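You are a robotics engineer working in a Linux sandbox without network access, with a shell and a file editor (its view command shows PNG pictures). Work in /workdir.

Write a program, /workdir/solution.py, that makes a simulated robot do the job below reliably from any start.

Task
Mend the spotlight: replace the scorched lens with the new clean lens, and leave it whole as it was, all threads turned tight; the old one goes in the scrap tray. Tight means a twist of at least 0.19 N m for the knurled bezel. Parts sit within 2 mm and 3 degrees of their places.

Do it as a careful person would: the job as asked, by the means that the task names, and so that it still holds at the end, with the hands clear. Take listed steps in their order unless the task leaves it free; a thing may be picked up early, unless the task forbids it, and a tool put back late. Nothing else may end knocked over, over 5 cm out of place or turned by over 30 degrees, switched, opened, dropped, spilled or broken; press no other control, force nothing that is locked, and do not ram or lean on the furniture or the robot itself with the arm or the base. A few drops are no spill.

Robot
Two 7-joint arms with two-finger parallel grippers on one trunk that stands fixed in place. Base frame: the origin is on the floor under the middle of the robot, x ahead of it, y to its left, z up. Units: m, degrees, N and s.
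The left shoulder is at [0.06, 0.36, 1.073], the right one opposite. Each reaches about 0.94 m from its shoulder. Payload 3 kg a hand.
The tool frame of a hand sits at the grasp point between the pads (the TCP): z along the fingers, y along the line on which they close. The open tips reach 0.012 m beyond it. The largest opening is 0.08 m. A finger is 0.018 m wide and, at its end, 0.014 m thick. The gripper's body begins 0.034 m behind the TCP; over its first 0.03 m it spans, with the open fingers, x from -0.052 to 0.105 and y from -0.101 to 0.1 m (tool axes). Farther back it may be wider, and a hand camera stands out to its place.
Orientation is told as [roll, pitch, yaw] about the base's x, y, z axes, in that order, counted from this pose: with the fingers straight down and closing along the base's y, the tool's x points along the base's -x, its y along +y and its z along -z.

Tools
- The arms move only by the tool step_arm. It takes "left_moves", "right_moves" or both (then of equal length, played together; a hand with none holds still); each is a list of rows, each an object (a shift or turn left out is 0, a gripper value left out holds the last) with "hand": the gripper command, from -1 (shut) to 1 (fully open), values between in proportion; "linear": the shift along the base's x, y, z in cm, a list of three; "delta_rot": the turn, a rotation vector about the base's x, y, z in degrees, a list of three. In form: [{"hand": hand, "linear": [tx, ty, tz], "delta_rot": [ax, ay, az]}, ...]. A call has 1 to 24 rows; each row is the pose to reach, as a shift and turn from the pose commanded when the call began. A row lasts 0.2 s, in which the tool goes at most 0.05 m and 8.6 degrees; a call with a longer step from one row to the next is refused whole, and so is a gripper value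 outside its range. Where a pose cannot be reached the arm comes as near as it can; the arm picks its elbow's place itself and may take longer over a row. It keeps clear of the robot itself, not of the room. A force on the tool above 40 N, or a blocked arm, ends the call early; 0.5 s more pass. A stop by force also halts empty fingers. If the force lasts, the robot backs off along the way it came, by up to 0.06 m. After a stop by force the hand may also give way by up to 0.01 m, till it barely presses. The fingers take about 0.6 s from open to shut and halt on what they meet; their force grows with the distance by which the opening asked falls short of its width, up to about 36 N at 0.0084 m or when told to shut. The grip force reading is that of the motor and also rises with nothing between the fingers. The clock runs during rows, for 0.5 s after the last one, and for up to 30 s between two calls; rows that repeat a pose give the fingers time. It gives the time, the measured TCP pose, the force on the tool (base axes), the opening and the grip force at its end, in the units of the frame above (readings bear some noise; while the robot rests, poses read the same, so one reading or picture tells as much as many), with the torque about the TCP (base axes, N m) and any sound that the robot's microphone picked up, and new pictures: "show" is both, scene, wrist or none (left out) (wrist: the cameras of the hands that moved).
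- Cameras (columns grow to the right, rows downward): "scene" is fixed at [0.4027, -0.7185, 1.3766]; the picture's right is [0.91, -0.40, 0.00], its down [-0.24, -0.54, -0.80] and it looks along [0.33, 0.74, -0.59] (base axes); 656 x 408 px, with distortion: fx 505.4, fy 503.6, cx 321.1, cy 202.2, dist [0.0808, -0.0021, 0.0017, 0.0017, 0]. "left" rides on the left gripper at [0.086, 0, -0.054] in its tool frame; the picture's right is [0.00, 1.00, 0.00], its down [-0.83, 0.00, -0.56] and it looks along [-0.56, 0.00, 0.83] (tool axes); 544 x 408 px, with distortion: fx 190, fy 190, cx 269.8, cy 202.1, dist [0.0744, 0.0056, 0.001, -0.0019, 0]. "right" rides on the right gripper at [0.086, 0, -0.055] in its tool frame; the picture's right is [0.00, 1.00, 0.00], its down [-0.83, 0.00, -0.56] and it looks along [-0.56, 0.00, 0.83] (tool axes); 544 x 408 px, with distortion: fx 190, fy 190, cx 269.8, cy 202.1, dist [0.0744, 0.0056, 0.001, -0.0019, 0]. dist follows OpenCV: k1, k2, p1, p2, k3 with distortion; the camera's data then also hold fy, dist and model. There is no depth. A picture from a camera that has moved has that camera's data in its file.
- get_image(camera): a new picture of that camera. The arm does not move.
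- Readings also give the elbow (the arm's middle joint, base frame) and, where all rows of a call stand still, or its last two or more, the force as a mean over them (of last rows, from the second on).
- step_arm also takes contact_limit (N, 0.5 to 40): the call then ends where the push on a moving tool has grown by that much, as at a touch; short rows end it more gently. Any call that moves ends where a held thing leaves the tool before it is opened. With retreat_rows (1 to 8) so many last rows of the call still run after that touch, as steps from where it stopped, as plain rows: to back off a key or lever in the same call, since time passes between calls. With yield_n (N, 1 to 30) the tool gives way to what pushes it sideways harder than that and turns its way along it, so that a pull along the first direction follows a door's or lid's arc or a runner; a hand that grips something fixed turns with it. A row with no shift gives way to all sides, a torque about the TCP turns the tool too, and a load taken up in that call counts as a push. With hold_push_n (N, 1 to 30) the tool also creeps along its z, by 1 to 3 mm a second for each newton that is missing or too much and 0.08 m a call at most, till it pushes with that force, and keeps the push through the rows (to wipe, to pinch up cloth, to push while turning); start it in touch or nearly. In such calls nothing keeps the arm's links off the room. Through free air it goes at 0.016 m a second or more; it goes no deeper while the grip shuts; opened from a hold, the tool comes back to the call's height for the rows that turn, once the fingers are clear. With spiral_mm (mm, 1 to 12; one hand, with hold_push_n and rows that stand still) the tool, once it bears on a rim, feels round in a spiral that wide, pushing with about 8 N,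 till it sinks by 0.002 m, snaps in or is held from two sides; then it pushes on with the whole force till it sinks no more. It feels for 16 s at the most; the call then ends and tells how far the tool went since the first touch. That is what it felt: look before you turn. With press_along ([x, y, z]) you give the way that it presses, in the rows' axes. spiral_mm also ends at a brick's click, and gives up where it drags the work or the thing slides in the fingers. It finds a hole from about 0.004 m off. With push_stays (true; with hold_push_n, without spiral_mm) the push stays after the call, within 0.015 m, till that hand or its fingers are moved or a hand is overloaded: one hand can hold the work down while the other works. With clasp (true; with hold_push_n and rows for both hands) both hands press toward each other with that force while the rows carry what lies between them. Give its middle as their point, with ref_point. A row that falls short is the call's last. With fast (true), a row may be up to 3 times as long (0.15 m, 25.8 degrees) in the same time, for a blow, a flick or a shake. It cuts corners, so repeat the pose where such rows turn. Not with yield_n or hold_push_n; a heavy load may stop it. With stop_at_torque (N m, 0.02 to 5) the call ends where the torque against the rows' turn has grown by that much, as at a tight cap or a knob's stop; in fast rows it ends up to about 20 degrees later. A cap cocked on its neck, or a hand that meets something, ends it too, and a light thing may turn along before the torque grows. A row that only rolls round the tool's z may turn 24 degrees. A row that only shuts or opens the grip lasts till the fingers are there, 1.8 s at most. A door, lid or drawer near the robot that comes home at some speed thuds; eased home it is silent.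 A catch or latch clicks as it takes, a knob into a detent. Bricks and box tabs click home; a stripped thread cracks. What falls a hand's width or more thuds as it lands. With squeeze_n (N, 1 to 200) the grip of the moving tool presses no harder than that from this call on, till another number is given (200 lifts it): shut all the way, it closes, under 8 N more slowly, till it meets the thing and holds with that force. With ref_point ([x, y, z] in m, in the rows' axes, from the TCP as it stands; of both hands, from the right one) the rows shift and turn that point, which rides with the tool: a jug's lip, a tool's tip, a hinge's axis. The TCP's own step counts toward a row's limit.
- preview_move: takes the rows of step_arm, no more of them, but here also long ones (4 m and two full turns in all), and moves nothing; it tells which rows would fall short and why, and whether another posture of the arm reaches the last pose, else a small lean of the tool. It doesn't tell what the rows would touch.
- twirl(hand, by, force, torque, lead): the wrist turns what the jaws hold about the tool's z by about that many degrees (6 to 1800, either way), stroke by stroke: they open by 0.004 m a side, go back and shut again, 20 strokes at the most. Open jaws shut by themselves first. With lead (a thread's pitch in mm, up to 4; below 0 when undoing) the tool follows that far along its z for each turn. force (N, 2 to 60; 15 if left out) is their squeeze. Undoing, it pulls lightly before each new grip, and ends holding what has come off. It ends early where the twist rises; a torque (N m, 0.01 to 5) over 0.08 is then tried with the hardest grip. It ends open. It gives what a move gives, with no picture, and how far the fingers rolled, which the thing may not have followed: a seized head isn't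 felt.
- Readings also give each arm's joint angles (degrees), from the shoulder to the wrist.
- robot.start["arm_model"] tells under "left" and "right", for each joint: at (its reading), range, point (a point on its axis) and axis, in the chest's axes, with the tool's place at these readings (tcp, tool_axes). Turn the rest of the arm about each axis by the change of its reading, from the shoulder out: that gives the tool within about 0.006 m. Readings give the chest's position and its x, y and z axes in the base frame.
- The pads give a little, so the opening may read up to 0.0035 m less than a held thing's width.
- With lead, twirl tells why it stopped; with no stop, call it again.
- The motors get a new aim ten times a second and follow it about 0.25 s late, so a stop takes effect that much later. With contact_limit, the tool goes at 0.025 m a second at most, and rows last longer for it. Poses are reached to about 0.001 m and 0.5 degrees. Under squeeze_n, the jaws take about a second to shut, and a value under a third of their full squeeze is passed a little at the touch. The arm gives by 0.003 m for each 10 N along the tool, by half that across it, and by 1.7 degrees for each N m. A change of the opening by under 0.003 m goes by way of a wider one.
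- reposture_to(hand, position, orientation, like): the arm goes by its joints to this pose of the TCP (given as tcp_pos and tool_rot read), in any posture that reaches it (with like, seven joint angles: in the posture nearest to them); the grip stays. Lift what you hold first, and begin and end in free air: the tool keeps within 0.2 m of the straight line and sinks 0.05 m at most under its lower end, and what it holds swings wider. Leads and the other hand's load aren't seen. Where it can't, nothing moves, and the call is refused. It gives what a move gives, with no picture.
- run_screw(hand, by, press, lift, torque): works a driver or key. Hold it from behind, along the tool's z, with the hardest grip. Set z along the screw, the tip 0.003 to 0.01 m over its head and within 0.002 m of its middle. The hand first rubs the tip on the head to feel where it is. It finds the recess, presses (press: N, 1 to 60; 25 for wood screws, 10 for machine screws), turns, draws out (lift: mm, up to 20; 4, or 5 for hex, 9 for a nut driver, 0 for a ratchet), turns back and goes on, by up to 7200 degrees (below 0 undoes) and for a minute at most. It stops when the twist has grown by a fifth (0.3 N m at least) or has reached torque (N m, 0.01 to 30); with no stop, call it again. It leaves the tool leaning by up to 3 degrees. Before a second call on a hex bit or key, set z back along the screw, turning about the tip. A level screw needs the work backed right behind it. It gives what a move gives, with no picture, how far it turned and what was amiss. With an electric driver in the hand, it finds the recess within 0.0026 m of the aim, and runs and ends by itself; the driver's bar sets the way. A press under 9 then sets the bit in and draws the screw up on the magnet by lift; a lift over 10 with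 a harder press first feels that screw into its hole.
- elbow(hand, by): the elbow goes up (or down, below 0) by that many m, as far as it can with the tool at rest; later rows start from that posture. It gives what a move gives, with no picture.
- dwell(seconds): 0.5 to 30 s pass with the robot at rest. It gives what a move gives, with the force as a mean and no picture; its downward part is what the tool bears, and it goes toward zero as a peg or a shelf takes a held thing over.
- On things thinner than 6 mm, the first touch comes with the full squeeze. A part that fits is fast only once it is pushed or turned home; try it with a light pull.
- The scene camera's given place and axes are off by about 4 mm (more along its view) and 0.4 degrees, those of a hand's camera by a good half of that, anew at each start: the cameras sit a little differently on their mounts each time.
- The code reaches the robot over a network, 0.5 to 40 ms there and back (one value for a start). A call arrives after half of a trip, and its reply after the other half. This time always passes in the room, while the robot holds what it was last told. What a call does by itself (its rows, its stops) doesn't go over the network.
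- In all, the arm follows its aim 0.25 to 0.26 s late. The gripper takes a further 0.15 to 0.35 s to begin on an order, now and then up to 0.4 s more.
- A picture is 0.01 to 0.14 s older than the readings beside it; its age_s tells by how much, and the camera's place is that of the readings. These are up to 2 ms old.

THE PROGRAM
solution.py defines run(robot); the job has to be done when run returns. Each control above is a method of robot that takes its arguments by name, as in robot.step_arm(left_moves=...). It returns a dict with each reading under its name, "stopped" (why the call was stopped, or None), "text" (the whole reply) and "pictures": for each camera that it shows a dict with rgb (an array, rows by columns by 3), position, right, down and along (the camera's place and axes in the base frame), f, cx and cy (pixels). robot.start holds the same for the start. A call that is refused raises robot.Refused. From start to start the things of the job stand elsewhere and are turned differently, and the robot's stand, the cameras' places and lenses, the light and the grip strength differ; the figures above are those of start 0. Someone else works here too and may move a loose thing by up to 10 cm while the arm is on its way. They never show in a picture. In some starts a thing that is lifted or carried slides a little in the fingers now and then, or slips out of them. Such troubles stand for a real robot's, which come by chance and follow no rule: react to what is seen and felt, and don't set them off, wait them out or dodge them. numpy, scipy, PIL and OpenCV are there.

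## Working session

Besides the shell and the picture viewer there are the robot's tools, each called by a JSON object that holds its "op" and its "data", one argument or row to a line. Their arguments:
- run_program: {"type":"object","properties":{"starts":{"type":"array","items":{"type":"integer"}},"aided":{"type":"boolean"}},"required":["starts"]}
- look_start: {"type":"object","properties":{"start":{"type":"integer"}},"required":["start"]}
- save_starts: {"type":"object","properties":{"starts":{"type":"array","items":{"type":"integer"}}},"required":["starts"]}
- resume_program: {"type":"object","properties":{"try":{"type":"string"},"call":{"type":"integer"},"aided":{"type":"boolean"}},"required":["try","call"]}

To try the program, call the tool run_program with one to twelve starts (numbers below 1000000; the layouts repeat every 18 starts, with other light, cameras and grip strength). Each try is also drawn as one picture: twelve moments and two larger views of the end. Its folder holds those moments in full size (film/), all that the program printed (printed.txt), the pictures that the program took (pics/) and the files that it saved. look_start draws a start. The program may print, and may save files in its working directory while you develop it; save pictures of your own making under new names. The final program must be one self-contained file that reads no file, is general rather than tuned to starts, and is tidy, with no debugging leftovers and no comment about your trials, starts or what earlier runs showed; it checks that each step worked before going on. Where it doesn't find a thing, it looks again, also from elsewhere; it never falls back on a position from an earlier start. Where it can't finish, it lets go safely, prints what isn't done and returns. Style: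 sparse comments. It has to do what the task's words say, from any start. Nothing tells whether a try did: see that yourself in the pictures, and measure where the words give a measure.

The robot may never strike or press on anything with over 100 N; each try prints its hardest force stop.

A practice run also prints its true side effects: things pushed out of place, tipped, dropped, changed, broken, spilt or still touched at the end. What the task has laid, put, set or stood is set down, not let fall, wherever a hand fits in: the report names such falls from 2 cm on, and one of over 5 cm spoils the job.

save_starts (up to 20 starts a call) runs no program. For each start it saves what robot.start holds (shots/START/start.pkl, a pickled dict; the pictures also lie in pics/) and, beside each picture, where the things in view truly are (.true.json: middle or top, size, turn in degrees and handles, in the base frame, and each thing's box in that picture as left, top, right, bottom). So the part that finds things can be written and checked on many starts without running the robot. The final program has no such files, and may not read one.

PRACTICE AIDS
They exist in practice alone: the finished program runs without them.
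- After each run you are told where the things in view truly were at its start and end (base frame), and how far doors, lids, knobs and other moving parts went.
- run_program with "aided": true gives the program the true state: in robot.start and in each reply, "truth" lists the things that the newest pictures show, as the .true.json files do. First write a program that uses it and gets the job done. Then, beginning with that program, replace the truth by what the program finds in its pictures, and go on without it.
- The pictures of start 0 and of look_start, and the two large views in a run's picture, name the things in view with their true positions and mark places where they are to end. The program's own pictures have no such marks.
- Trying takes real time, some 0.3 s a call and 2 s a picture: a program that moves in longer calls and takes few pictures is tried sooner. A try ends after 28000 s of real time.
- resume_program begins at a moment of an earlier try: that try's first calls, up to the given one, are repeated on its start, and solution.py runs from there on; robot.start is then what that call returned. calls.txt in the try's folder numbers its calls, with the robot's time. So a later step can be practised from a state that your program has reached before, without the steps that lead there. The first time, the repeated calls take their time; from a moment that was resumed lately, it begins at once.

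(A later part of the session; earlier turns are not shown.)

View /workdir/tmp/scenes0.png

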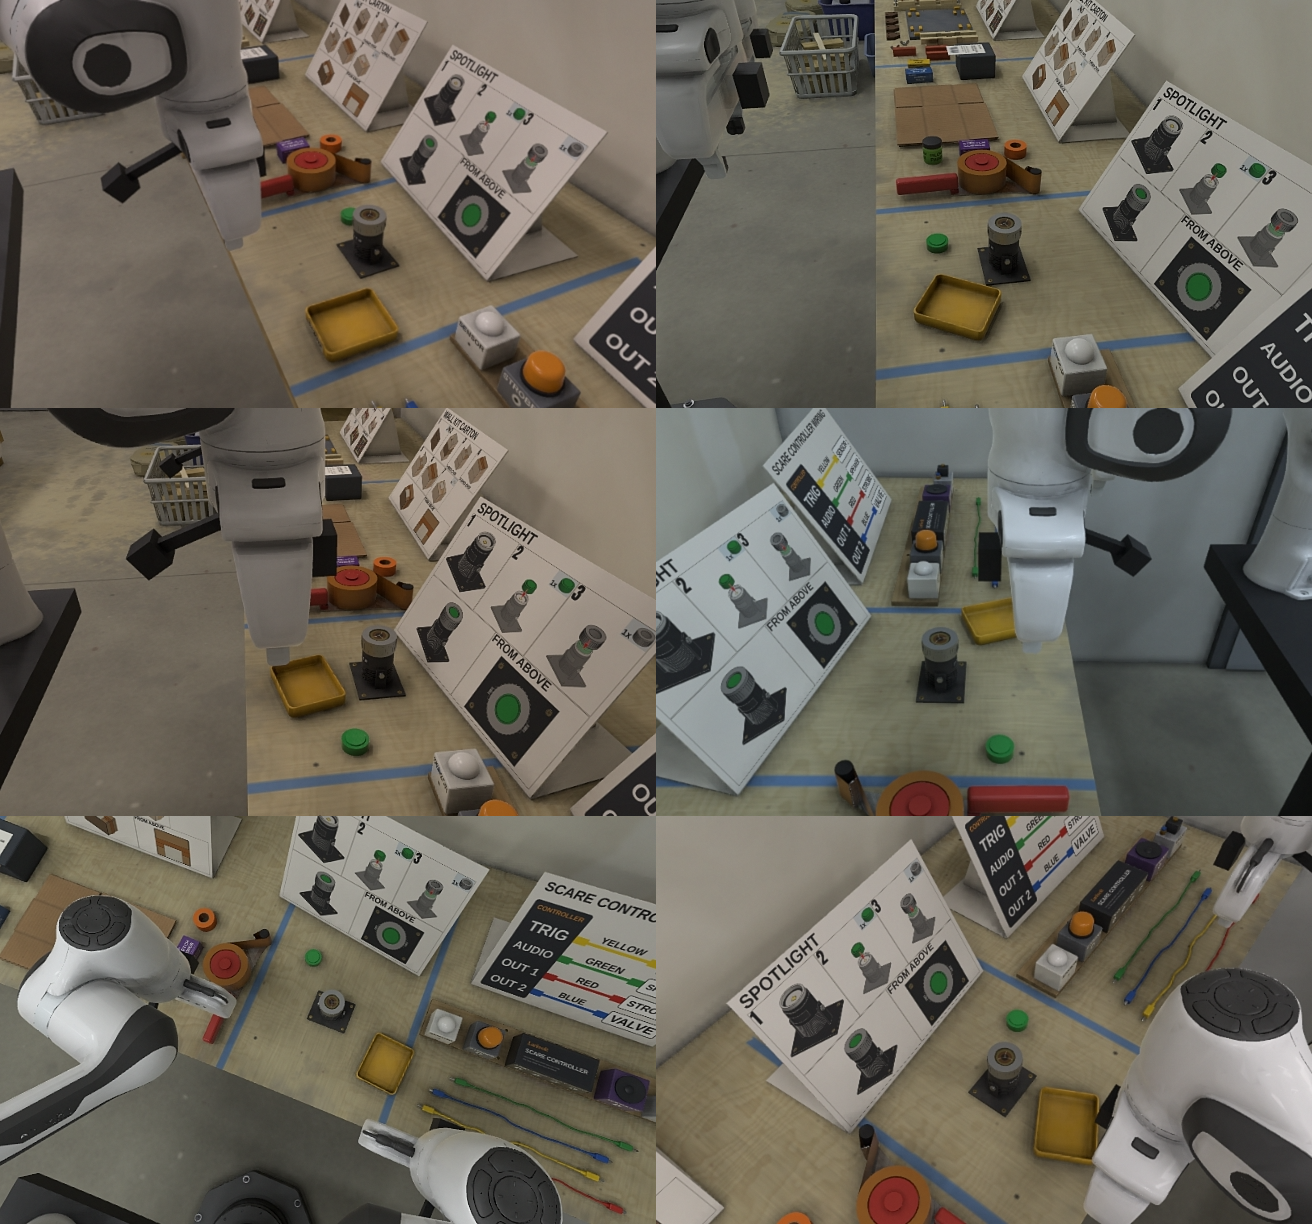

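View /workdir/tmp/scenes1.png

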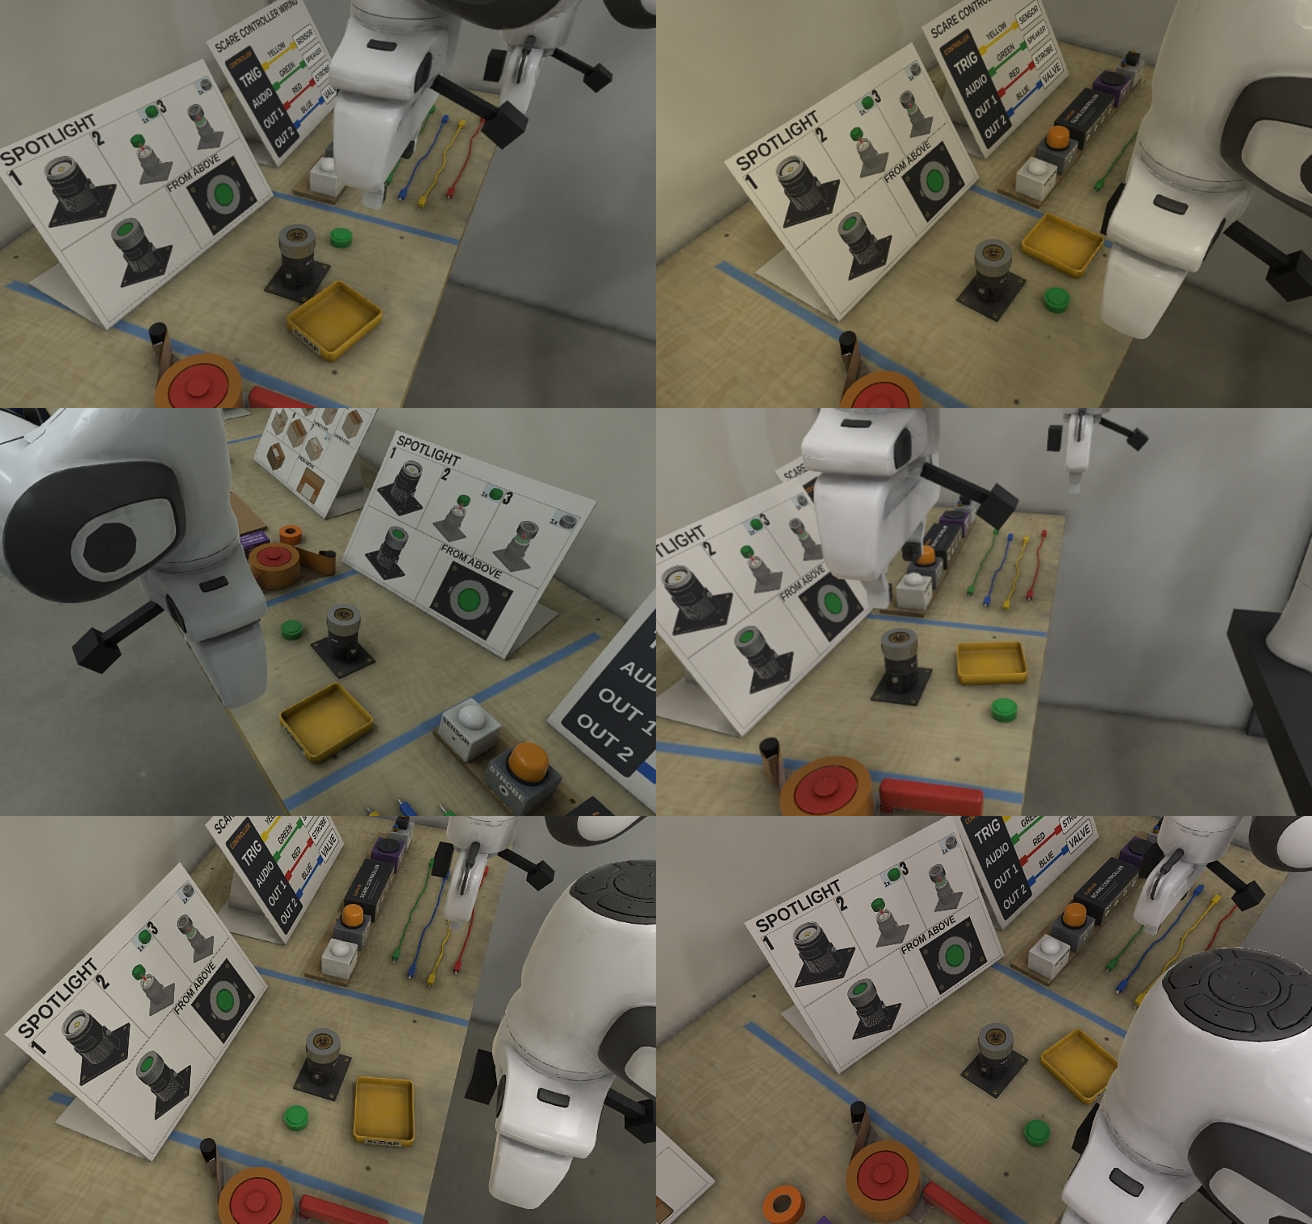

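View /workdir/tmp/scenes2.png

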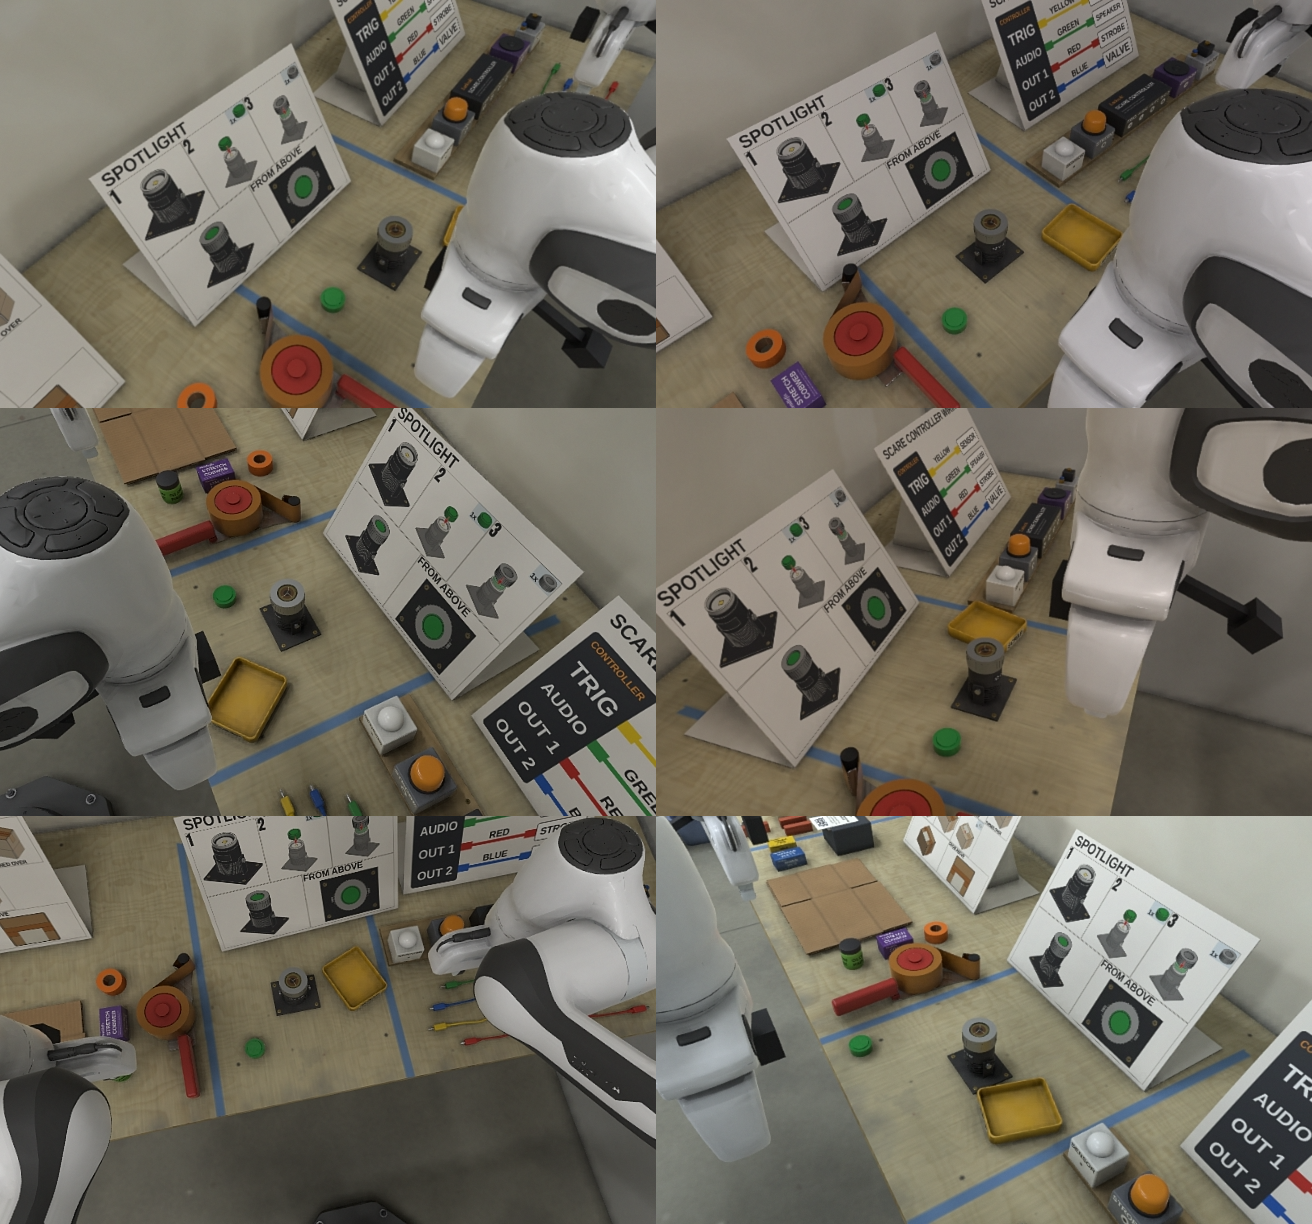

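```bash
cd /workdir; cat > lib0.py <<'E'
import numpy as np, cv2, pickle, json, time
from scipy.spatial.transform import Rotation as Rot
R0=np.diag([-1.,1.,-1.])
def rot_of(rpy): return Rot.from_euler('xyz',rpy,degrees=True).as_matrix()@R0
class Arm:
    def __init__(s,robot,side,r):
        s.robot=robot; s.side=side; s.r=r
        s.p=np.array(r[side+'_tcp_pos']); s.R=rot_of(r[side+'_tool_rot'])
    def g(s,k): return np.array(s.r[s.side+'_'+k])
    def sync(s):
        s.p=s.g('tcp_pos'); s.R=rot_of(s.g('tool_rot'))
    def log(s,tag=''):
        r=s.r
        print(tag,'t',r['t'],'p',s.g('tcp_pos'),'rot',s.g('tool_rot'),'F',s.g('contact_force'),'M',s.g('moment'),'w',s.g('gripper_width'),'ff',s.g('finger_force'),'j',s.g('joint angles'),'stop',r['stopped'])
    def go(s,p=None,rpy=None,hand=None,step=0.04,astep=8,hold=0,**kw):
        p=s.p.copy() if p is None else np.array(p,float)
        R=s.R if rpy is None else rot_of(rpy)
        d=p-s.p; rv=Rot.from_matrix(R@s.R.T).as_rotvec(degrees=True)
        n=max(1,int(np.ceil(max(np.linalg.norm(d)/step,np.linalg.norm(rv)/astep))))
        if n+hold>24:
            mid=Rot.from_rotvec(rv/2,degrees=True).as_matrix()@s.R
            k2={k:v for k,v in kw.items() if k!='show'}
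            s.go(s.p+d/2,Rot.from_matrix(mid@R0.T).as_euler('xyz',degrees=True),hand,step,astep,**k2)
            return s.go(p,Rot.from_matrix(R@R0.T).as_euler('xyz',degrees=True),hand,step,astep,hold,**kw)
        rows=[]
        for i in list(range(1,n+1))+[n]*hold:
            row={'linear':list(d*100*i/n),'delta_rot':list(rv*i/n)}
            if hand is not None: row['hand']=hand
            rows.append(row)
        s.r=s.robot.step_arm(**{s.side+'_moves':rows},**kw)
        s.p=p; s.R=R
        if s.r['stopped']: s.sync()
        return s.r
    def call(s,name,**kw):
        s.r=getattr(s.robot,name)(**kw); s.sync(); return s.r
def truth(r,name):
    t=r.get('truth')
    if isinstance(t,dict): t=t.get('things',t)
    for x in t:
        if x['name']==name: return x
E
cat lib0.py > solution.py; cat >> solution.py <<'E'
def run(robot):
    r=robot.start
    print(type(r['truth']), str(r['truth'])[:300])
    b=np.array(truth(r,'knurled bezel')['centre']); l=np.array(truth(r,'clean lens')['centre'])
    A=Arm(robot,'right',r)
    A.go([b[0]-0.03,b[1],1.0],show='both'); A.log()
    print(A.r['text'])
    A.go([b[0],b[1],0.91],show='both'); A.log()
    A.go([b[0],b[1],0.86],show='both'); A.log()
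    A.go([b[0],b[1],0.86],[0,0,90],show='both'); A.log()
    A.go([b[0],b[1],0.86],[0,0,-80],show='both'); A.log()
    A.go([b[0],b[1],0.9],[0,0,0]); A.log()
    A.go([b[0]+0.03,b[1],0.9],[0,-25,0],show='both'); A.log()
    A.go([b[0],b[1],0.9],[0,0,0]); A.log()
    A.go([l[0],l[1],0.9],[0,0,70]); A.log()
    A.go([l[0],l[1],0.79],[0,0,90],show='both'); A.log()
    A.go([l[0],l[1],0.95],[0,0,90]); A.log()
E
```

```text
(no output)
```

{"op": "run_program", "data": {
  "starts": [3],
  "aided": true
}}

```text
start 3: the program ran to its end; ended at 24 s after 11 calls; force stops 0; side effects: none; picture: runs/002_start3/film.png
truly, at the start (base frame, m): clean lens middle [0.668, 0.138, 0.749], turned 85.0 degrees; knurled bezel middle [0.765, -0.01, 0.825], turned -90.0 degrees; scorched lens middle [0.765, -0.01, 0.827], turned -90.0 degrees; scrap top [0.669, -0.17, 0.744], turned -70.0 degrees; yellow plug middle [0.629, -0.302, 0.746], turned -90.0 degrees; red plug middle [0.585, -0.359, 0.746], turned -90.0 degrees; red tape gun middle [0.734, 0.256, 0.769], turned 2.0 degrees; scrap tray middle [0.669, -0.17, 0.752], turned -70.0 degrees; blue plug middle [0.673, -0.314, 0.746], turned -90.0 degrees; glow paint jar middle [0.67, 0.38, 0.767], turned -90.0 degrees; green plug middle [0.717, -0.352, 0.746], turned -90.0 degrees; cobweb pack middle [0.77, 0.38, 0.758], turned -2.0 degrees; marking tape roll middle [0.87, 0.38, 0.752], turned 0.0 degrees; wall kit carton right bottom flap middle [0.63, 0.52, 0.744], turned to -0.0 degrees (shut 90.0, open 0.0); wall kit carton right wall middle [0.715, 0.52, 0.744], turned to 2.0 degrees (shut 90.0, open 0.0)
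truly, at the end (base frame, m): clean lens middle [0.668, 0.138, 0.749], turned 85.0 degrees; knurled bezel middle [0.765, -0.01, 0.825], turned -90.0 degrees; scorched lens middle [0.765, -0.01, 0.827], turned -90.0 degrees; scrap top [0.669, -0.17, 0.744], turned -70.0 degrees; red tape gun middle [0.734, 0.256, 0.769], turned 2.0 degrees; scrap tray middle [0.669, -0.17, 0.752], turned -70.0 degrees; glow paint jar middle [0.67, 0.38, 0.767], turned -90.0 degrees; cobweb pack middle [0.77, 0.38, 0.758], turned -2.0 degrees; marking tape roll middle [0.87, 0.38, 0.752], turned 0.0 degrees; spotlight leaflet middle [1.065, -0.011, 0.873], turned -105.0 degrees; wall kit carton right bottom flap middle [0.63, 0.52, 0.744], turned to -0.0 degrees (shut 90.0, open 0.0); wall kit carton right wall middle [0.715, 0.52, 0.744], turned to 2.0 degrees (shut 90.0, open 0.0)
truly, parts that move: wall kit carton right bottom flap turns from 90 (shut) to 0 (open) degrees: -0 at the start, -0 to -0 on the way, -0 at the end; wall kit carton right wall turns from 90 (shut) to 0 (open) degrees: 2 at the start, 2 to 2 on the way, 2 at the end; wall kit carton right top flap turns from 90 (shut) to 0 (open) degrees: -0 at the start, -0 to -0 on the way, -0 at the end
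0.02 0.02 0.01] w 0.0799 ff 0.1 j [21.4 45.4 10.1 61.3 -7.5 74.  30.7] stop None
t: 2.3
left_tcp_pos: [0.6458, 0.2153, 1.0625]
left_tool_rot: [0.0, 0.0, 0.0]
left_contact_force: [0.1, -0.3, -0.6]
left_moment: [0.06, 0.01, 0.02]
left_gripper_width: 0.08
left_finger_force: 0.1
left_joint angles: [9.5, 10.0, 4.6, 107.0, -0.9, 63.0, 14.4]
left_elbow: [0.1946, 0.3309, 1.3721]
right_tcp_pos: [0.7347, -0.009, 1.0021]
right_tool_rot: [-0.1, 0.1, 0.0]
right_contact_force: [0.4, 0.1, 0.3]
right_moment: [0.02, 0.02, 0.01]
right_gripper_width: 0.0799
right_finger_force: 0.1
right_joint angles: [21.4, 45.4, 10.1, 61.3, -7.5, 74.0, 30.7]
right_elbow: [0.3162, -0.2455, 1.2385]
right joints allow a turn about the tool's z of: [90.0, -250.0]
chest position: [-0.0002, 0.0001, 1.0728]
chest axes: [[1.0, 0.0, 0.0002], [0.0, 1.0, 0.0001], [-0.0002, -0.0001, 1.0]]
 t 4.2 p [ 0.7659 -0.0108  0.9109] rot [0. 0. 0.] F [ 0.8 -0.1  1.5] M [-0.01  0.01  0.02] w 0.0799 ff 0.1 j [21.6 57.8  8.9 52.8 -8.  70.  29.2] stop None
 t 5.1 p [ 0.765  -0.0107  0.8598] rot [0. 0. 0.] F [-0.1  0.9  0.6] M [-0.01  0.01 -0.01] w 0.0799 ff 0.0 j [21.8 61.1  8.5 54.2 -8.2 65.2 29.4] stop None
 t 8.8 p [ 0.7651 -0.0106  0.8589] rot [ 0.2 -0.2 89.8] F [-0.1  0.  -0.2] M [-0.01  0.   -0.02] w 0.0799 ff 0.0 j [ 15.3  62.9  21.   53.7 -20.1  66.5 -56.3] stop None
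 t 13.7 p [ 0.7652 -0.0105  0.8597] rot [  0.1   0.1 -80.2] F [0.  1.  0.2] M [-0.01 -0.02  0.03] w 0.0799 ff 0.1 j [ 29.2  60.8  -5.2  54.6   5.2  64.7 104.6] stop None
 t 16.5 p [ 0.7648 -0.0103  0.9003] rot [ 0.2 -0.1  0.3] F [ 0.2  0.8 -0.2] M [ 0.03  0.01 -0.01] w 0.0799 ff 0.0 j [22.8 57.8  6.7 54.2 -6.  68.1 28.3] stop None
 t 17.8 p [ 0.7948 -0.0105  0.9001] rot [  0.1 -24.8  -0.2] F [ 0.5 -0.1  0.5] M [ 0.02 -0.02 -0.03] w 0.0799 ff 0.0 j [ 26.5  49.9  -0.1  75.3 -19.4  34.   40.8] stop None
 t 19.1 p [ 0.7648 -0.01    0.8992] rot [-0.1  0.   0.1] F [-0.1  1.  -0.5] M [0.   0.01 0.03] w 0.0799 ff 0.0 j [21.9 58.4  8.6 53.3 -7.9 68.8 29.2] stop None
 t 21.3 p [0.6994 0.0892 0.9   ] rot [ 0.   0.2 47.1] F [-0.3  0.  -0.2] M [0.   0.01 0.  ] w 0.0799 ff 0.0 j [ 22.6  58.4  22.9  56.2 -20.8  69.1  -4.2] stop None
 t 22.4 p [0.7009 0.0897 0.7894] rot [ 0.2  0.  67.1] F [ 1.1 -0.2  0.4] M [ 0.    0.02 -0.04] w 0.0799 ff 0.0 j [ 22.9  69.5  23.2  52.9 -24.6  61.8 -23.4] stop None
 t 23.8 p [0.7009 0.0898 0.9268] rot [ 0.2  0.  66.9] F [-0.1  0.9 -0.1] M [-0.04  0.01 -0.04] w 0.0799 ff 0.1 j [ 22.   57.6  24.9  54.2 -21.7  72.1 -24. ] stop None
```

```bash
cd /workdir; ls runs/002_start3 runs/002_start3/pics; cat runs/002_start3/calls.txt | cut -c1-200; head -c 1200 runs/002_start3/printed.txt; cat > mont.py <<'E'
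import sys
from PIL import Image
out=sys.argv[1]; cols=int(sys.argv[2]); sc=float(sys.argv[3]); fs=sys.argv[4:]
ims=[Image.open(f).convert('RGB') for f in fs]
ims=[i.resize((int(i.width*sc),int(i.height*sc)),Image.LANCZOS) for i in ims]
w=max(i.width for i in ims); h=max(i.height for i in ims)
im=Image.new('RGB',(w*cols,h*((len(ims)+cols-1)//cols)))
for k,i in enumerate(ims): im.paste(i,((k%cols)*w,(k//cols)*h))
im.save(out)
E
python3 mont.py tmp/a.png 3 1 $(ls runs/002_start3/pics/*right.png)
```

```text
runs/002_start3:
calls.txt
film
film.png
pics
printed.txt
solution.py

runs/002_start3/pics:
000_left.json
000_left.png
000_right.json
000_right.png
000_scene.json
000_scene.png
001_right.json
001_right.png
001_scene.json
001_scene.png
002_right.json
002_right.png
002_scene.json
002_scene.png
003_right.json
003_right.png
003_scene.json
003_scene.png
004_right.json
004_right.png
004_scene.json
004_scene.png
005_right.json
005_right.png
005_scene.json
005_scene.png
007_right.json
007_right.png
007_scene.json
007_scene.png
010_right.json
010_right.png
010_scene.json
010_scene.png
1 2.3 s step_arm
2 4.2 s step_arm
3 5.1 s step_arm
4 8.8 s step_arm
5 13.7 s step_arm
6 16.5 s step_arm
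7 17.8 s step_arm
8 19.1 s step_arm
9 21.3 s step_arm
10 22.4 s step_arm
11 23.8 s step_arm
<class 'list'> [{'name': 'clean lens', 'centre': [0.668, 0.138, 0.749], 'size': [0.042, 0.042, 0.018], 'yaw': 85.0, 'tilt': 0, 'foot_top_z': [0.74, 0.758]}, {'name': 'knurled bezel', 'centre': [0.765, -0.01, 0.825], 'size': [0.059, 0.059, 0.025], 'yaw': -90.0, 'tilt': 0, 'foot_top_z': [0.812, 0.837]}, {'name': 'sc
 t 2.3 p [ 0.7347 -0.009   1.0021] rot [-0.1  0.1  0. ] F [0.4 0.1 0.3] M [0.02 0.02 0.01] w 0.0799 ff 0.1 j [21.4 45.4 10.1 61.3 -7.5 74.  30.7] stop None
t: 2.3
left_tcp_pos: [0.6458, 0.2153, 1.0625]
left_tool_rot: [0.0, 0.0, 0.0]
left_contact_force: [0.1, -0.3, -0.6]
left_moment: [0.06, 0.01, 0.02]
left_gripper_width: 0.08
left_finger_force: 0.1
left_joint angles: [9.5, 10.0, 4.6, 107.0, -0.9, 63.0, 14.4]
left_elbow: [0.1946, 0.3309, 1.3721]
right_tcp_pos: [0.7347, -0.009, 1.0021]
right_tool_rot: [-0.1, 0.1, 0.0]
right_contact_force: [0.4, 0.1, 0.3]
right_moment: [0.02, 0.02, 0.01]
right_gripper_width: 0.0799
right_finger_force: 0.1
right_joint angles: [21.4, 45.4, 10.1, 61.3, -7.5, 74.0, 30.7]
right_elbow: [0.3162, -0.2455, 1.2385]
right joints allow a turn about the tool's z of: [90.0, -250.0]
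chest position: [-0.0002, 0.0001, 1.0728]
chest axes: [[1.0, 0.0, 0.0002],
```

View /workdir/tmp/a.png

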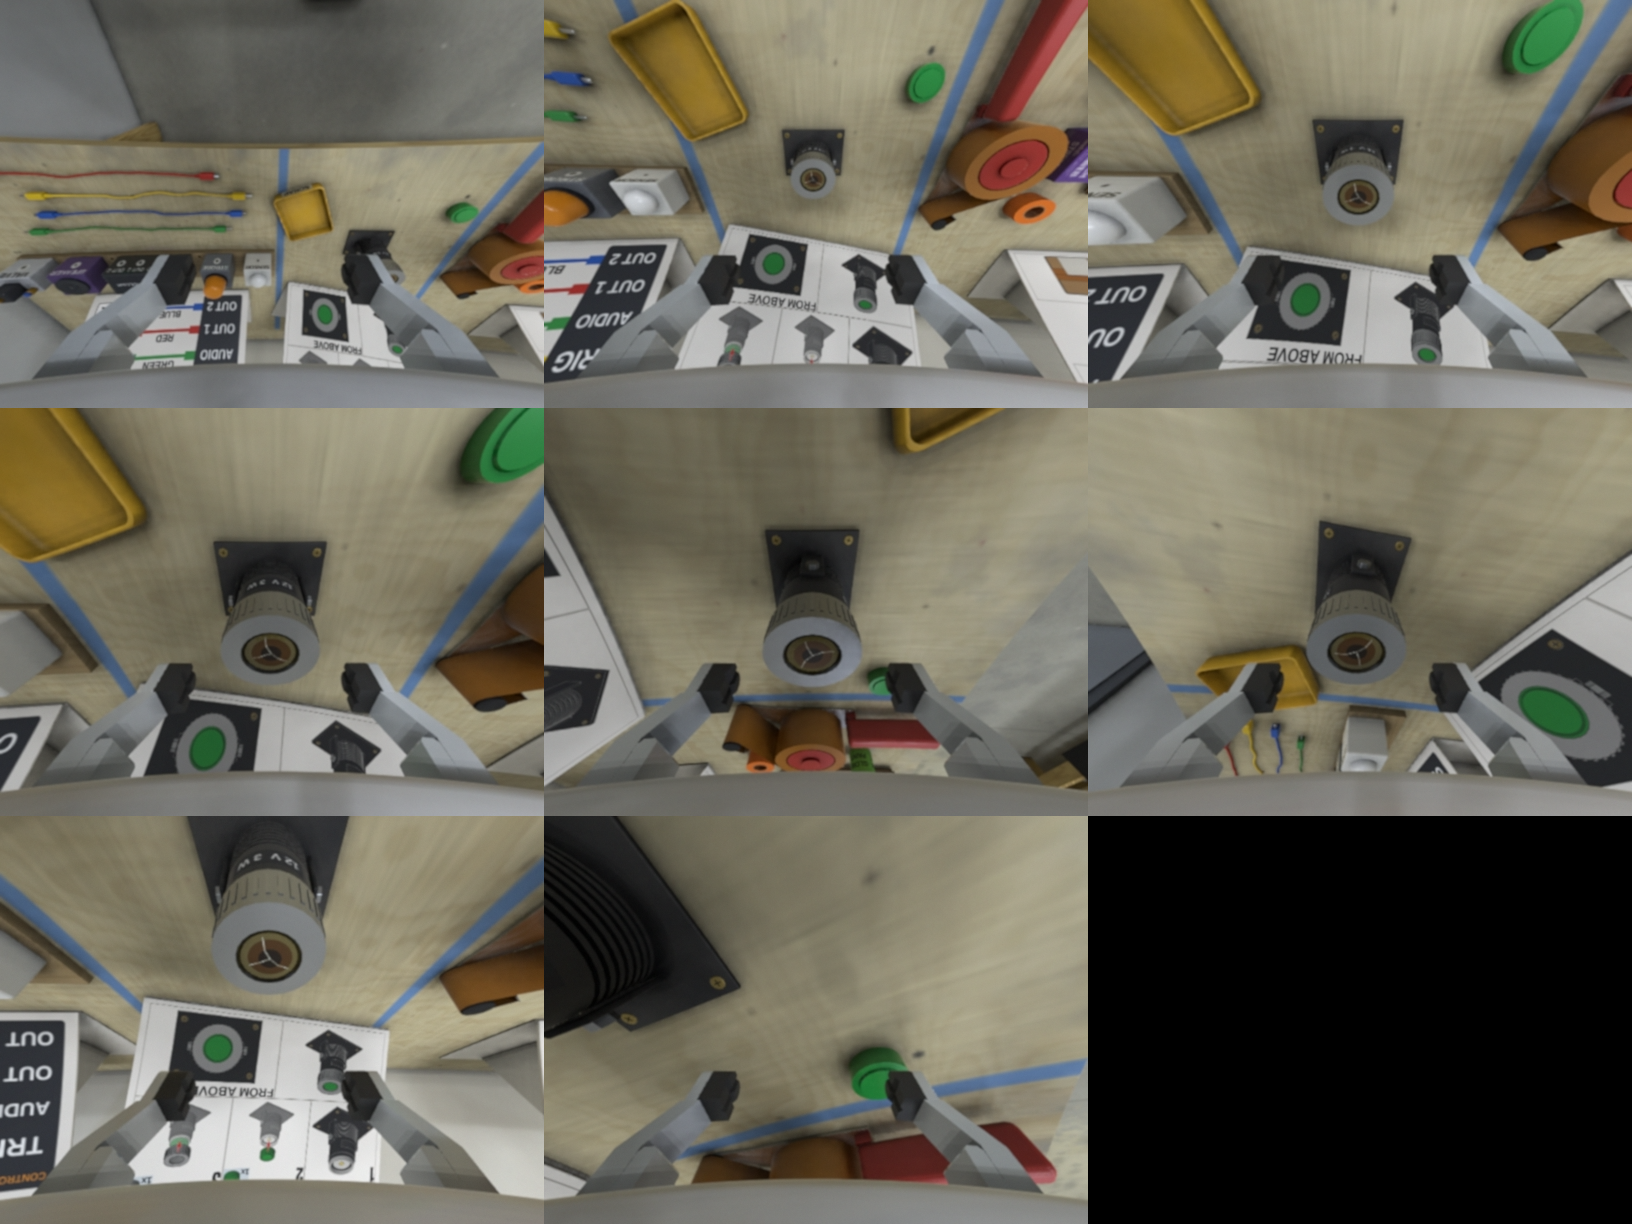

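```bash
cd /workdir; cat lib0.py > solution.py; cat >> solution.py <<'E'
def tt(robot):
    r=robot.get_image(camera='right')
    for n in ('knurled bezel','scorched lens','clean lens'):
        t=truth(r,n)
        if t: print('     ',n,t['centre'],t['yaw'],t['tilt'],t['foot_top_z'])
def short(r):
    return [l for l in r['text'].split('\n') if not l.startswith(('left_','right_','chest','t:'))]
def run(robot):
    r=robot.start
    b=np.array(truth(r,'knurled bezel')['centre']); l=np.array(truth(r,'clean lens')['centre'])
    L=Arm(robot,'left',r)
    L.go([0.45,0.45,1.1])
    A=Arm(robot,'right',r)
    A.go([b[0],b[1],0.95]); A.log()
    A.go([b[0],b[1],0.86]); A.log()
    A.go([b[0],b[1],0.827]); A.log()
    A.go(hand=-1,squeeze_n=15); A.log('grip'); print(short(A.r))
    A.call('dwell',seconds=1); A.log('dwell')
    tt(robot)
    for i in range(8):
        A.call('twirl',hand='right',by=-180,force=20,lead=-2.0); A.log('twirl'); print(short(A.r))
        tt(robot)
        if 'off' in A.r['text']: break
    A.go(A.p+[0,0,0.05],show='both'); A.log('up')
    tt(robot)
E
```

```text
(no output)
```

{"op": "run_program", "data": {
  "starts": [3],
  "aided": true
}}

```text
start 3: the program ran to its end; ended at 127 s after 21 calls; force stops 0; side effects: ps bezel is still touched; picture: runs/003_start3/film.png
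truly, at the start (base frame, m): clean lens middle [0.668, 0.138, 0.749], turned 85.0 degrees; knurled bezel middle [0.765, -0.01, 0.825], turned -90.0 degrees; scorched lens middle [0.765, -0.01, 0.827], turned -90.0 degrees; scrap top [0.669, -0.17, 0.744], turned -70.0 degrees; yellow plug middle [0.629, -0.302, 0.746], turned -90.0 degrees; red plug middle [0.585, -0.359, 0.746], turned -90.0 degrees; red tape gun middle [0.734, 0.256, 0.769], turned 2.0 degrees; scrap tray middle [0.669, -0.17, 0.752], turned -70.0 degrees; blue plug middle [0.673, -0.314, 0.746], turned -90.0 degrees; glow paint jar middle [0.67, 0.38, 0.767], turned -90.0 degrees; green plug middle [0.717, -0.352, 0.746], turned -90.0 degrees; cobweb pack middle [0.77, 0.38, 0.758], turned -2.0 degrees; marking tape roll middle [0.87, 0.38, 0.752], turned 0.0 degrees; wall kit carton right bottom flap middle [0.63, 0.52, 0.744], turned to -0.0 degrees (shut 90.0, open 0.0); wall kit carton right wall middle [0.715, 0.52, 0.744], turned to 2.0 degrees (shut 90.0, open 0.0)
truly, at the end (base frame, m): clean lens middle [0.668, 0.138, 0.749], turned 85.0 degrees; knurled bezel middle [0.765, -0.011, 0.885], turned -88.0 degrees; scorched lens middle [0.765, -0.01, 0.827], turned -90.0 degrees; scrap top [0.669, -0.17, 0.744], turned -70.0 degrees; scrap tray middle [0.669, -0.17, 0.752], turned -70.0 degrees; red tape gun middle [0.734, 0.256, 0.769], turned 2.0 degrees; spotlight leaflet middle [1.065, -0.011, 0.873], turned -105.0 degrees; blue plug middle [0.673, -0.314, 0.746], turned -90.0 degrees; yellow plug middle [0.629, -0.302, 0.746], turned -90.0 degrees; green plug middle [0.717, -0.352, 0.746], turned -90.0 degrees; wall kit carton back bottom flap middle [0.626, 0.55, 0.751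], turned to 0.0 degrees (shut 90.0, open 0.0); wall kit carton right bottom flap middle [0.63, 0.52, 0.744], turned to -0.0 degrees (shut 90.0, open 0.0); glow paint jar middle [0.67, 0.38, 0.767], turned -90.0 degrees; cobweb pack middle [0.77, 0.38, 0.758], turned -2.0 degrees; red plug middle [0.585, -0.359, 0.746], turned -90.0 degrees; marking tape roll middle [0.87, 0.38, 0.752], turned 0.0 degrees
truly, parts that move: wall kit carton right bottom flap turns from 90 (shut) to 0 (open) degrees: -0 at the start, -0 to -0 on the way, -0 at the end; wall kit carton right wall turns from 90 (shut) to 0 (open) degrees: 2 at the start, 2 to 2 on the way, 2 at the end; wall kit carton back bottom flap turns from 90 (shut) to 0 (open) degrees: 0 at the start, 0 to 0 on the way, 0 at the end; wall kit carton back wall turns from 90 (shut) to 0 (open) degrees: 178 at the start, 178 to 178 on the way, 178 at the end
F [0.4 0.2 0. ] M [-0.03  0.01  0.01] w 0.0741 ff 0.0 j [  11.9   67.2   28.4   52.7  -29.    65.7 -143.5] stop None
['fingers rolled: -180.0', 'strokes: 2']
      knurled bezel [0.765, -0.01, 0.827] -89.0 0 [0.814, 0.839]
      scorched lens [0.765, -0.01, 0.827] -90.0 0 [0.818, 0.836]
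      clean lens [0.668, 0.138, 0.749] 85.0 0 [0.74, 0.758]
twirl t 68.5 p [ 0.7651 -0.01    0.8308] rot [-1.000e-01  4.000e-01 -1.797e+02] F [0.2 0.7 0.2] M [ 0.   -0.02 -0.01] w 0.0741 ff 0.1 j [  12.5   66.4   26.8   53.5  -27.2   64.8 -144.3] stop None
['fingers rolled: -180.0', 'strokes: 2']
      knurled bezel [0.765, -0.01, 0.828] 91.0 0 [0.815, 0.84]
      scorched lens [0.765, -0.01, 0.827] -90.0 0 [0.818, 0.836]
      clean lens [0.668, 0.138, 0.749] 85.0 0 [0.74, 0.758]
twirl t 88.5 p [ 0.7647 -0.01    0.832 ] rot [  -0.5    0.3 -179.3] F [-0.3  0.5  0.6] M [ 0.03 -0.01  0.  ] w 0.0741 ff 0.1 j [  12.7   65.9   25.9   54.   -25.9   64.3 -145.1] stop None
['fingers rolled: -180.0', 'strokes: 2']
      knurled bezel [0.765, -0.01, 0.829] -88.0 0 [0.816, 0.841]
      scorched lens [0.765, -0.01, 0.827] -90.0 0 [0.818, 0.836]
      clean lens [0.668, 0.138, 0.749] 85.0 0 [0.74, 0.758]
twirl t 108.3 p [ 0.765  -0.0103  0.8331] rot [  -0.4    0.5 -178.9] F [0.2 0.4 0.5] M [0.   0.   0.01] w 0.0741 ff 0.2 j [  13.1   65.6   25.1   54.2  -25.2   64.1 -145.7] stop None
['fingers rolled: -180.0', 'strokes: 2']
      knurled bezel [0.765, -0.01, 0.83] 92.0 0 [0.817, 0.842]
      scorched lens [0.765, -0.01, 0.827] -90.0 0 [0.818, 0.836]
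      clean lens [0.668, 0.138, 0.749] 85.0 0 [0.74, 0.758]
twirl t 126.5 p [ 0.7648 -0.0099  0.8402] rot [  -0.7    0.7 -178.9] F [-0.7  0.7 -0.4] M [ 0.01 -0.01  0.02] w 0.0587 ff 17.6 j [  13.    64.5   24.9   55.1  -24.5   63.9 -145.8] stop it has come off its thread and is still held
['fingers rolled: -180.0', 'strokes: 2', 'stopped: it has come off its thread and is still held']
      knurled bezel [0.765, -0.01, 0.837] -88.0 0 [0.824, 0.85]
      scorched lens [0.765, -0.01, 0.827] -90.0 0 [0.818, 0.836]
      clean lens [0.668, 0.138, 0.749] 85.0 0 [0.74, 0.758]
up t 127.4 p [ 0.7649 -0.0113  0.8887] rot [  -0.7    0.6 -178.9] F [ 0.4 -1.  -1.1] M [ 0.01 -0.01  0.02] w 0.0587 ff 17.6 j [  12.4   60.3   25.7   55.7  -23.7   67.6 -146.1] stop None
      knurled bezel [0.765, -0.011, 0.885] -88.0 0 [0.872, 0.898]
      scorched lens [0.765, -0.01, 0.827] -90.0 0 [0.818, 0.836]
      clean lens [0.668, 0.138, 0.749] 85.0 0 [0.74, 0.758]
```

```bash
cd /workdir; head -c 2600 runs/003_start3/printed.txt; ls runs/003_start3/pics; python3 - <<'E'
from PIL import Image
import glob
f=sorted(glob.glob('runs/003_start3/pics/*right.png'))
a=Image.open(f[-1]).resize((1088,816),Image.LANCZOS)
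f=sorted(glob.glob('runs/003_start3/pics/*scene.png'))
b=Image.open(f[-1]).crop((220,130,356,334)).resize((544,816),Image.LANCZOS)
im=Image.new('RGB',(1632,816)); im.paste(a,(0,0)); im.paste(b,(1088,0)); im.save('tmp/a.png')
E
```

```text
 t 4.8 p [ 0.7643 -0.0106  0.9511] rot [0. 0. 0.] F [1.  0.5 0.1] M [-0.01 -0.01  0.  ] w 0.0799 ff 0.0 j [22.  55.4  8.7 51.  -7.5 74.  29. ] stop None
 t 5.9 p [ 0.7655 -0.0102  0.86  ] rot [0. 0. 0.] F [-0.3  0.8  0.6] M [-0.01 -0.01 -0.01] w 0.0799 ff 0.0 j [22.1 61.3  8.  53.7 -7.8 65.4 29.2] stop None
 t 6.8 p [ 0.7639 -0.0111  0.8272] rot [0. 0. 0.] F [0.1 0.4 0.2] M [ 0.03  0.01 -0.01] w 0.0799 ff 0.0 j [22.1 63.7  7.8 54.3 -7.9 62.4 29.3] stop None
grip t 8.9 p [ 0.7641 -0.0099  0.8275] rot [0.1 0.  0. ] F [0.9 3.1 0.2] M [-0.04  0.01 -0.01] w 0.0589 ff 13.7 j [22.2 63.8  7.8 54.2 -7.8 62.4 29.3] stop None
["right joints allow a turn about the tool's z of: [100.0, -250.0]"]
dwell t 10.4 p [ 0.7641 -0.0099  0.8275] rot [0.1 0.  0. ] F [1.3 3.5 0. ] M [ 0.04 -0.01 -0.03] w 0.0589 ff 13.9 j [22.2 63.8  7.8 54.2 -7.8 62.4 29.3] stop None
      knurled bezel [0.765, -0.01, 0.825] -90.0 0 [0.812, 0.837]
      scorched lens [0.765, -0.01, 0.827] -90.0 0 [0.818, 0.836]
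      clean lens [0.668, 0.138, 0.749] 85.0 0 [0.74, 0.758]
twirl t 28.7 p [ 0.7659 -0.0102  0.8286] rot [1.000e-01 0.000e+00 1.798e+02] F [0.8 0.2 0. ] M [-0.04  0.   -0.03] w 0.0743 ff 0.0 j [  11.    68.5   31.    51.5  -31.6   66.7 -142.7] stop None
['fingers rolled: -180.0', 'strokes: 3']
      knurled bezel [0.765, -0.01, 0.826] 91.0 0 [0.813, 0.838]
      scorched lens [0.765, -0.01, 0.827] -90.0 0 [0.818, 0.836]
      clean lens [0.668, 0.138, 0.749] 85.0 0 [0.74, 0.758]
twirl t 48.6 p [ 0.7647 -0.01    0.8297] rot [ 1.0e-01  1.0e-01 -1.8e+02] F [0.4 0.2 0. ] M [-0.03  0.01  0.01] w 0.0741 ff 0.0 j [  11.9   67.2   28.4   52.7  -29.    65.7 -143.5] stop None
['fingers rolled: -180.0', 'strokes: 2']
      knurled bezel [0.765, -0.01, 0.827] -89.0 0 [0.814, 0.839]
      scorched lens [0.765, -0.01, 0.827] -90.0 0 [0.818, 0.836]
      clean lens [0.668, 0.138, 0.749] 85.0 0 [0.74, 0.758]
twirl t 68.5 p [ 0.7651 -0.01    0.8308] rot [-1.000e-01  4.000e-01 -1.797e+02] F [0.2 0.7 0.2] M [ 0.   -0.02 -0.01] w 0.0741 ff 0.1 j [  12.5   66.4   26.8   53.5  -27.2   64.8 -144.3] stop None
['fingers rolled: -180.0', 'strokes: 2']
      knurled bezel [0.765, -0.01, 0.828] 91.0 0 [0.815, 0.84]
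      scorched lens [0.765, -0.01, 0.827] -90.0 0 [0.818, 0.836]
      clean lens [0.668, 0.138, 0.749] 85.0 0 [0.74, 0.758]
twirl t 88.5 p [ 0.7647 -0.01    0.832 ] rot [  -0.5    0.3 -179.3] F [-0.3  0.5  0.6] M [ 0.03 -0.01  0.  ] w 0.0741 ff 0.1 j [  12.7   65.9   25.9   54.   -25.9   64.3 -145.1] stop None
['fingers rolled: -180.0', 'strokes: 2']
      knurled bezel [0.765, -0.01, 0.829] -88.0 0 [0.8000_left.json
000_left.png
000_right.json
000_right.png
000_scene.json
000_scene.png
008_right.json
008_right.png
011_right.json
011_right.png
014_right.json
014_right.png
017_right.json
017_right.png
020_right.json
020_right.png
023_right.json
023_right.png
026_right.json
026_right.png
027_right.json
027_right.png
027_scene.json
027_scene.png
028_right.json
028_right.png
```

View /workdir/tmp/a.png

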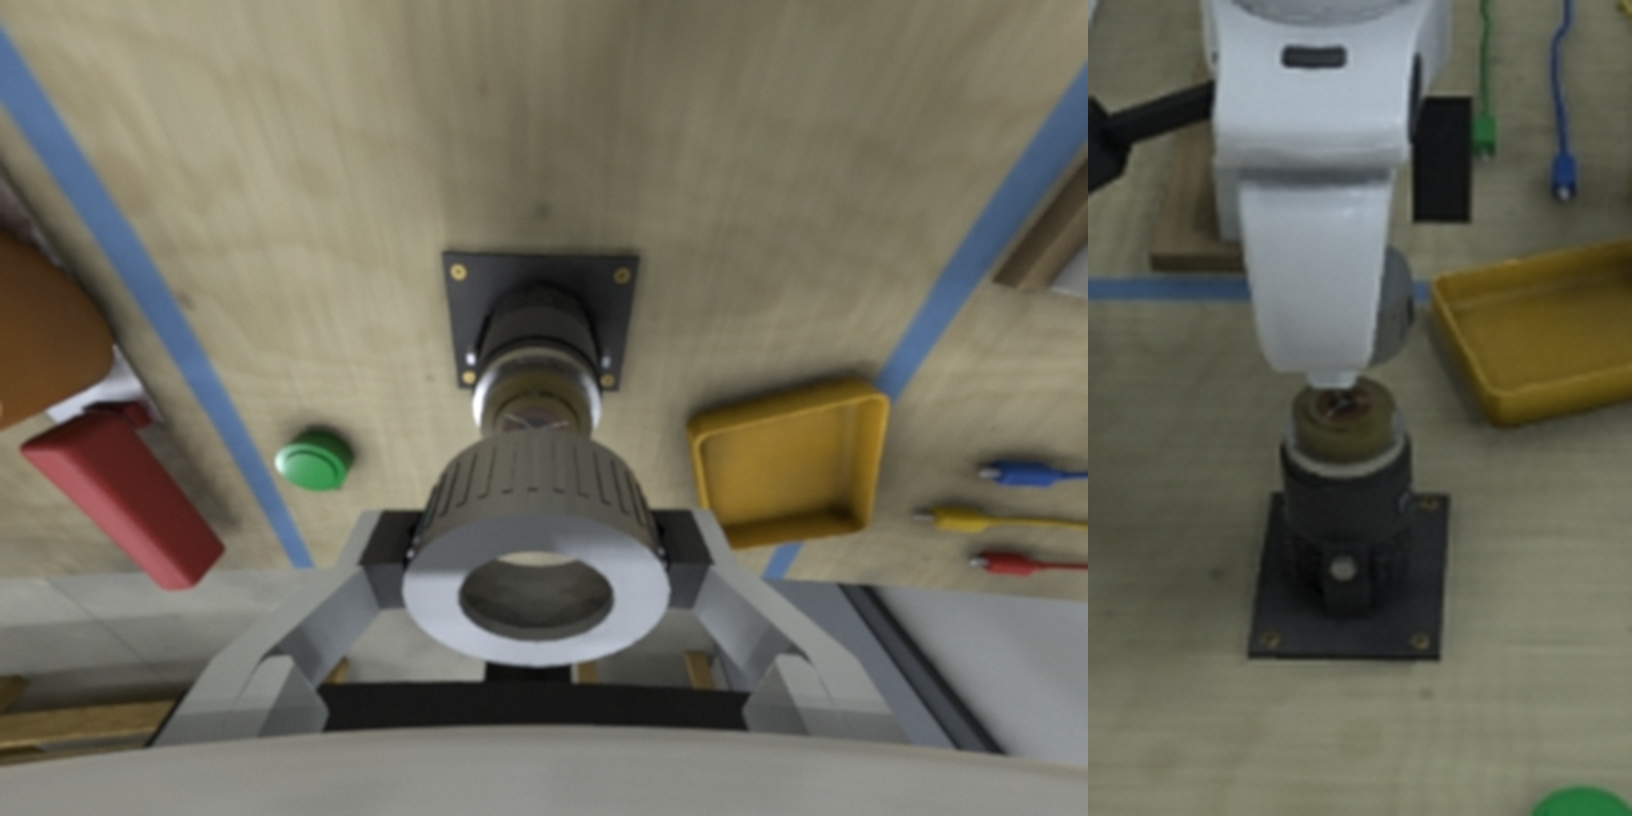

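```bash
cd /workdir; tail -5 runs/003_start3/calls.txt; cat lib0.py > solution.py; cat >> solution.py <<'E'
def tt(robot):
    r=robot.get_image(camera='right')
    for n in ('knurled bezel','scorched lens','clean lens'):
        t=truth(r,n)
        if t: print('     ',n,t['centre'],t['yaw'],t['tilt'],t['foot_top_z'])
def short(r):
    return [l for l in r['text'].split('\n') if not l.startswith(('left_','right_','chest','t:'))]
def run(robot):
    r=robot.start
    b=np.array([0.765,-0.01]); l=np.array([0.668,0.138])
    A=Arm(robot,'right',r)
    A.go([b[0],b[1],0.92],[0,0,90]); A.log()
    A.go([0.63,-0.03,0.92],[0,0,0]); A.log()
    A.go([0.63,-0.03,0.765]); A.log()
    A.go([0.63,-0.03,0.745],contact_limit=4,step=0.004); A.log('down'); print(short(A.r))
    A.go(hand=1); A.log()
    A.go([0.63,-0.03,0.80],show='wrist'); A.log()
    A.go([0.63,-0.03,0.9]); A.log()
    for yaw in (0,90,170):
        A.go([b[0],b[1],0.86],[0,0,yaw],show='wrist'); A.log()
    A.go([b[0],b[1],0.9],[0,0,90])
    A.go([l[0],l[1],0.9],[0,0,0])
    for yaw in (0,60,120,-60):
        A.go([l[0],l[1],0.87],[0,0,yaw]); A.log()
        A.go([l[0],l[1],0.80],[0,0,yaw],show='wrist'); A.log()
        A.go([l[0],l[1],0.87],[0,0,yaw]); A.log()
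    A.go([b[0],b[1],0.87],[0,0,0])
    A.go([b[0],b[1],0.833],[0,0,0],show='wrist'); A.log()
    A.go(hand=-1,squeeze_n=15); A.log('grip'); print(short(A.r))
    A.go([b[0],b[1],0.87],[0,0,0],show='wrist'); A.log()
    tt(robot)
    A.go([b[0]+0.03,b[1],0.87],[0,0,0],show='wrist'); A.log()
    A.go([b[0],b[1]+0.03,0.87],[0,0,90],show='wrist'); A.log()
E
```

```text
17 108.3 s get_image
18 126.5 s twirl
19 126.5 s get_image
20 127.4 s step_arm
21 127.4 s get_image
```

{"op": "resume_program", "data": {
  "try": "003_start3",
  "call": 27,
  "aided": true
}}

```text
refused: call: 1 to 21 in that try
```

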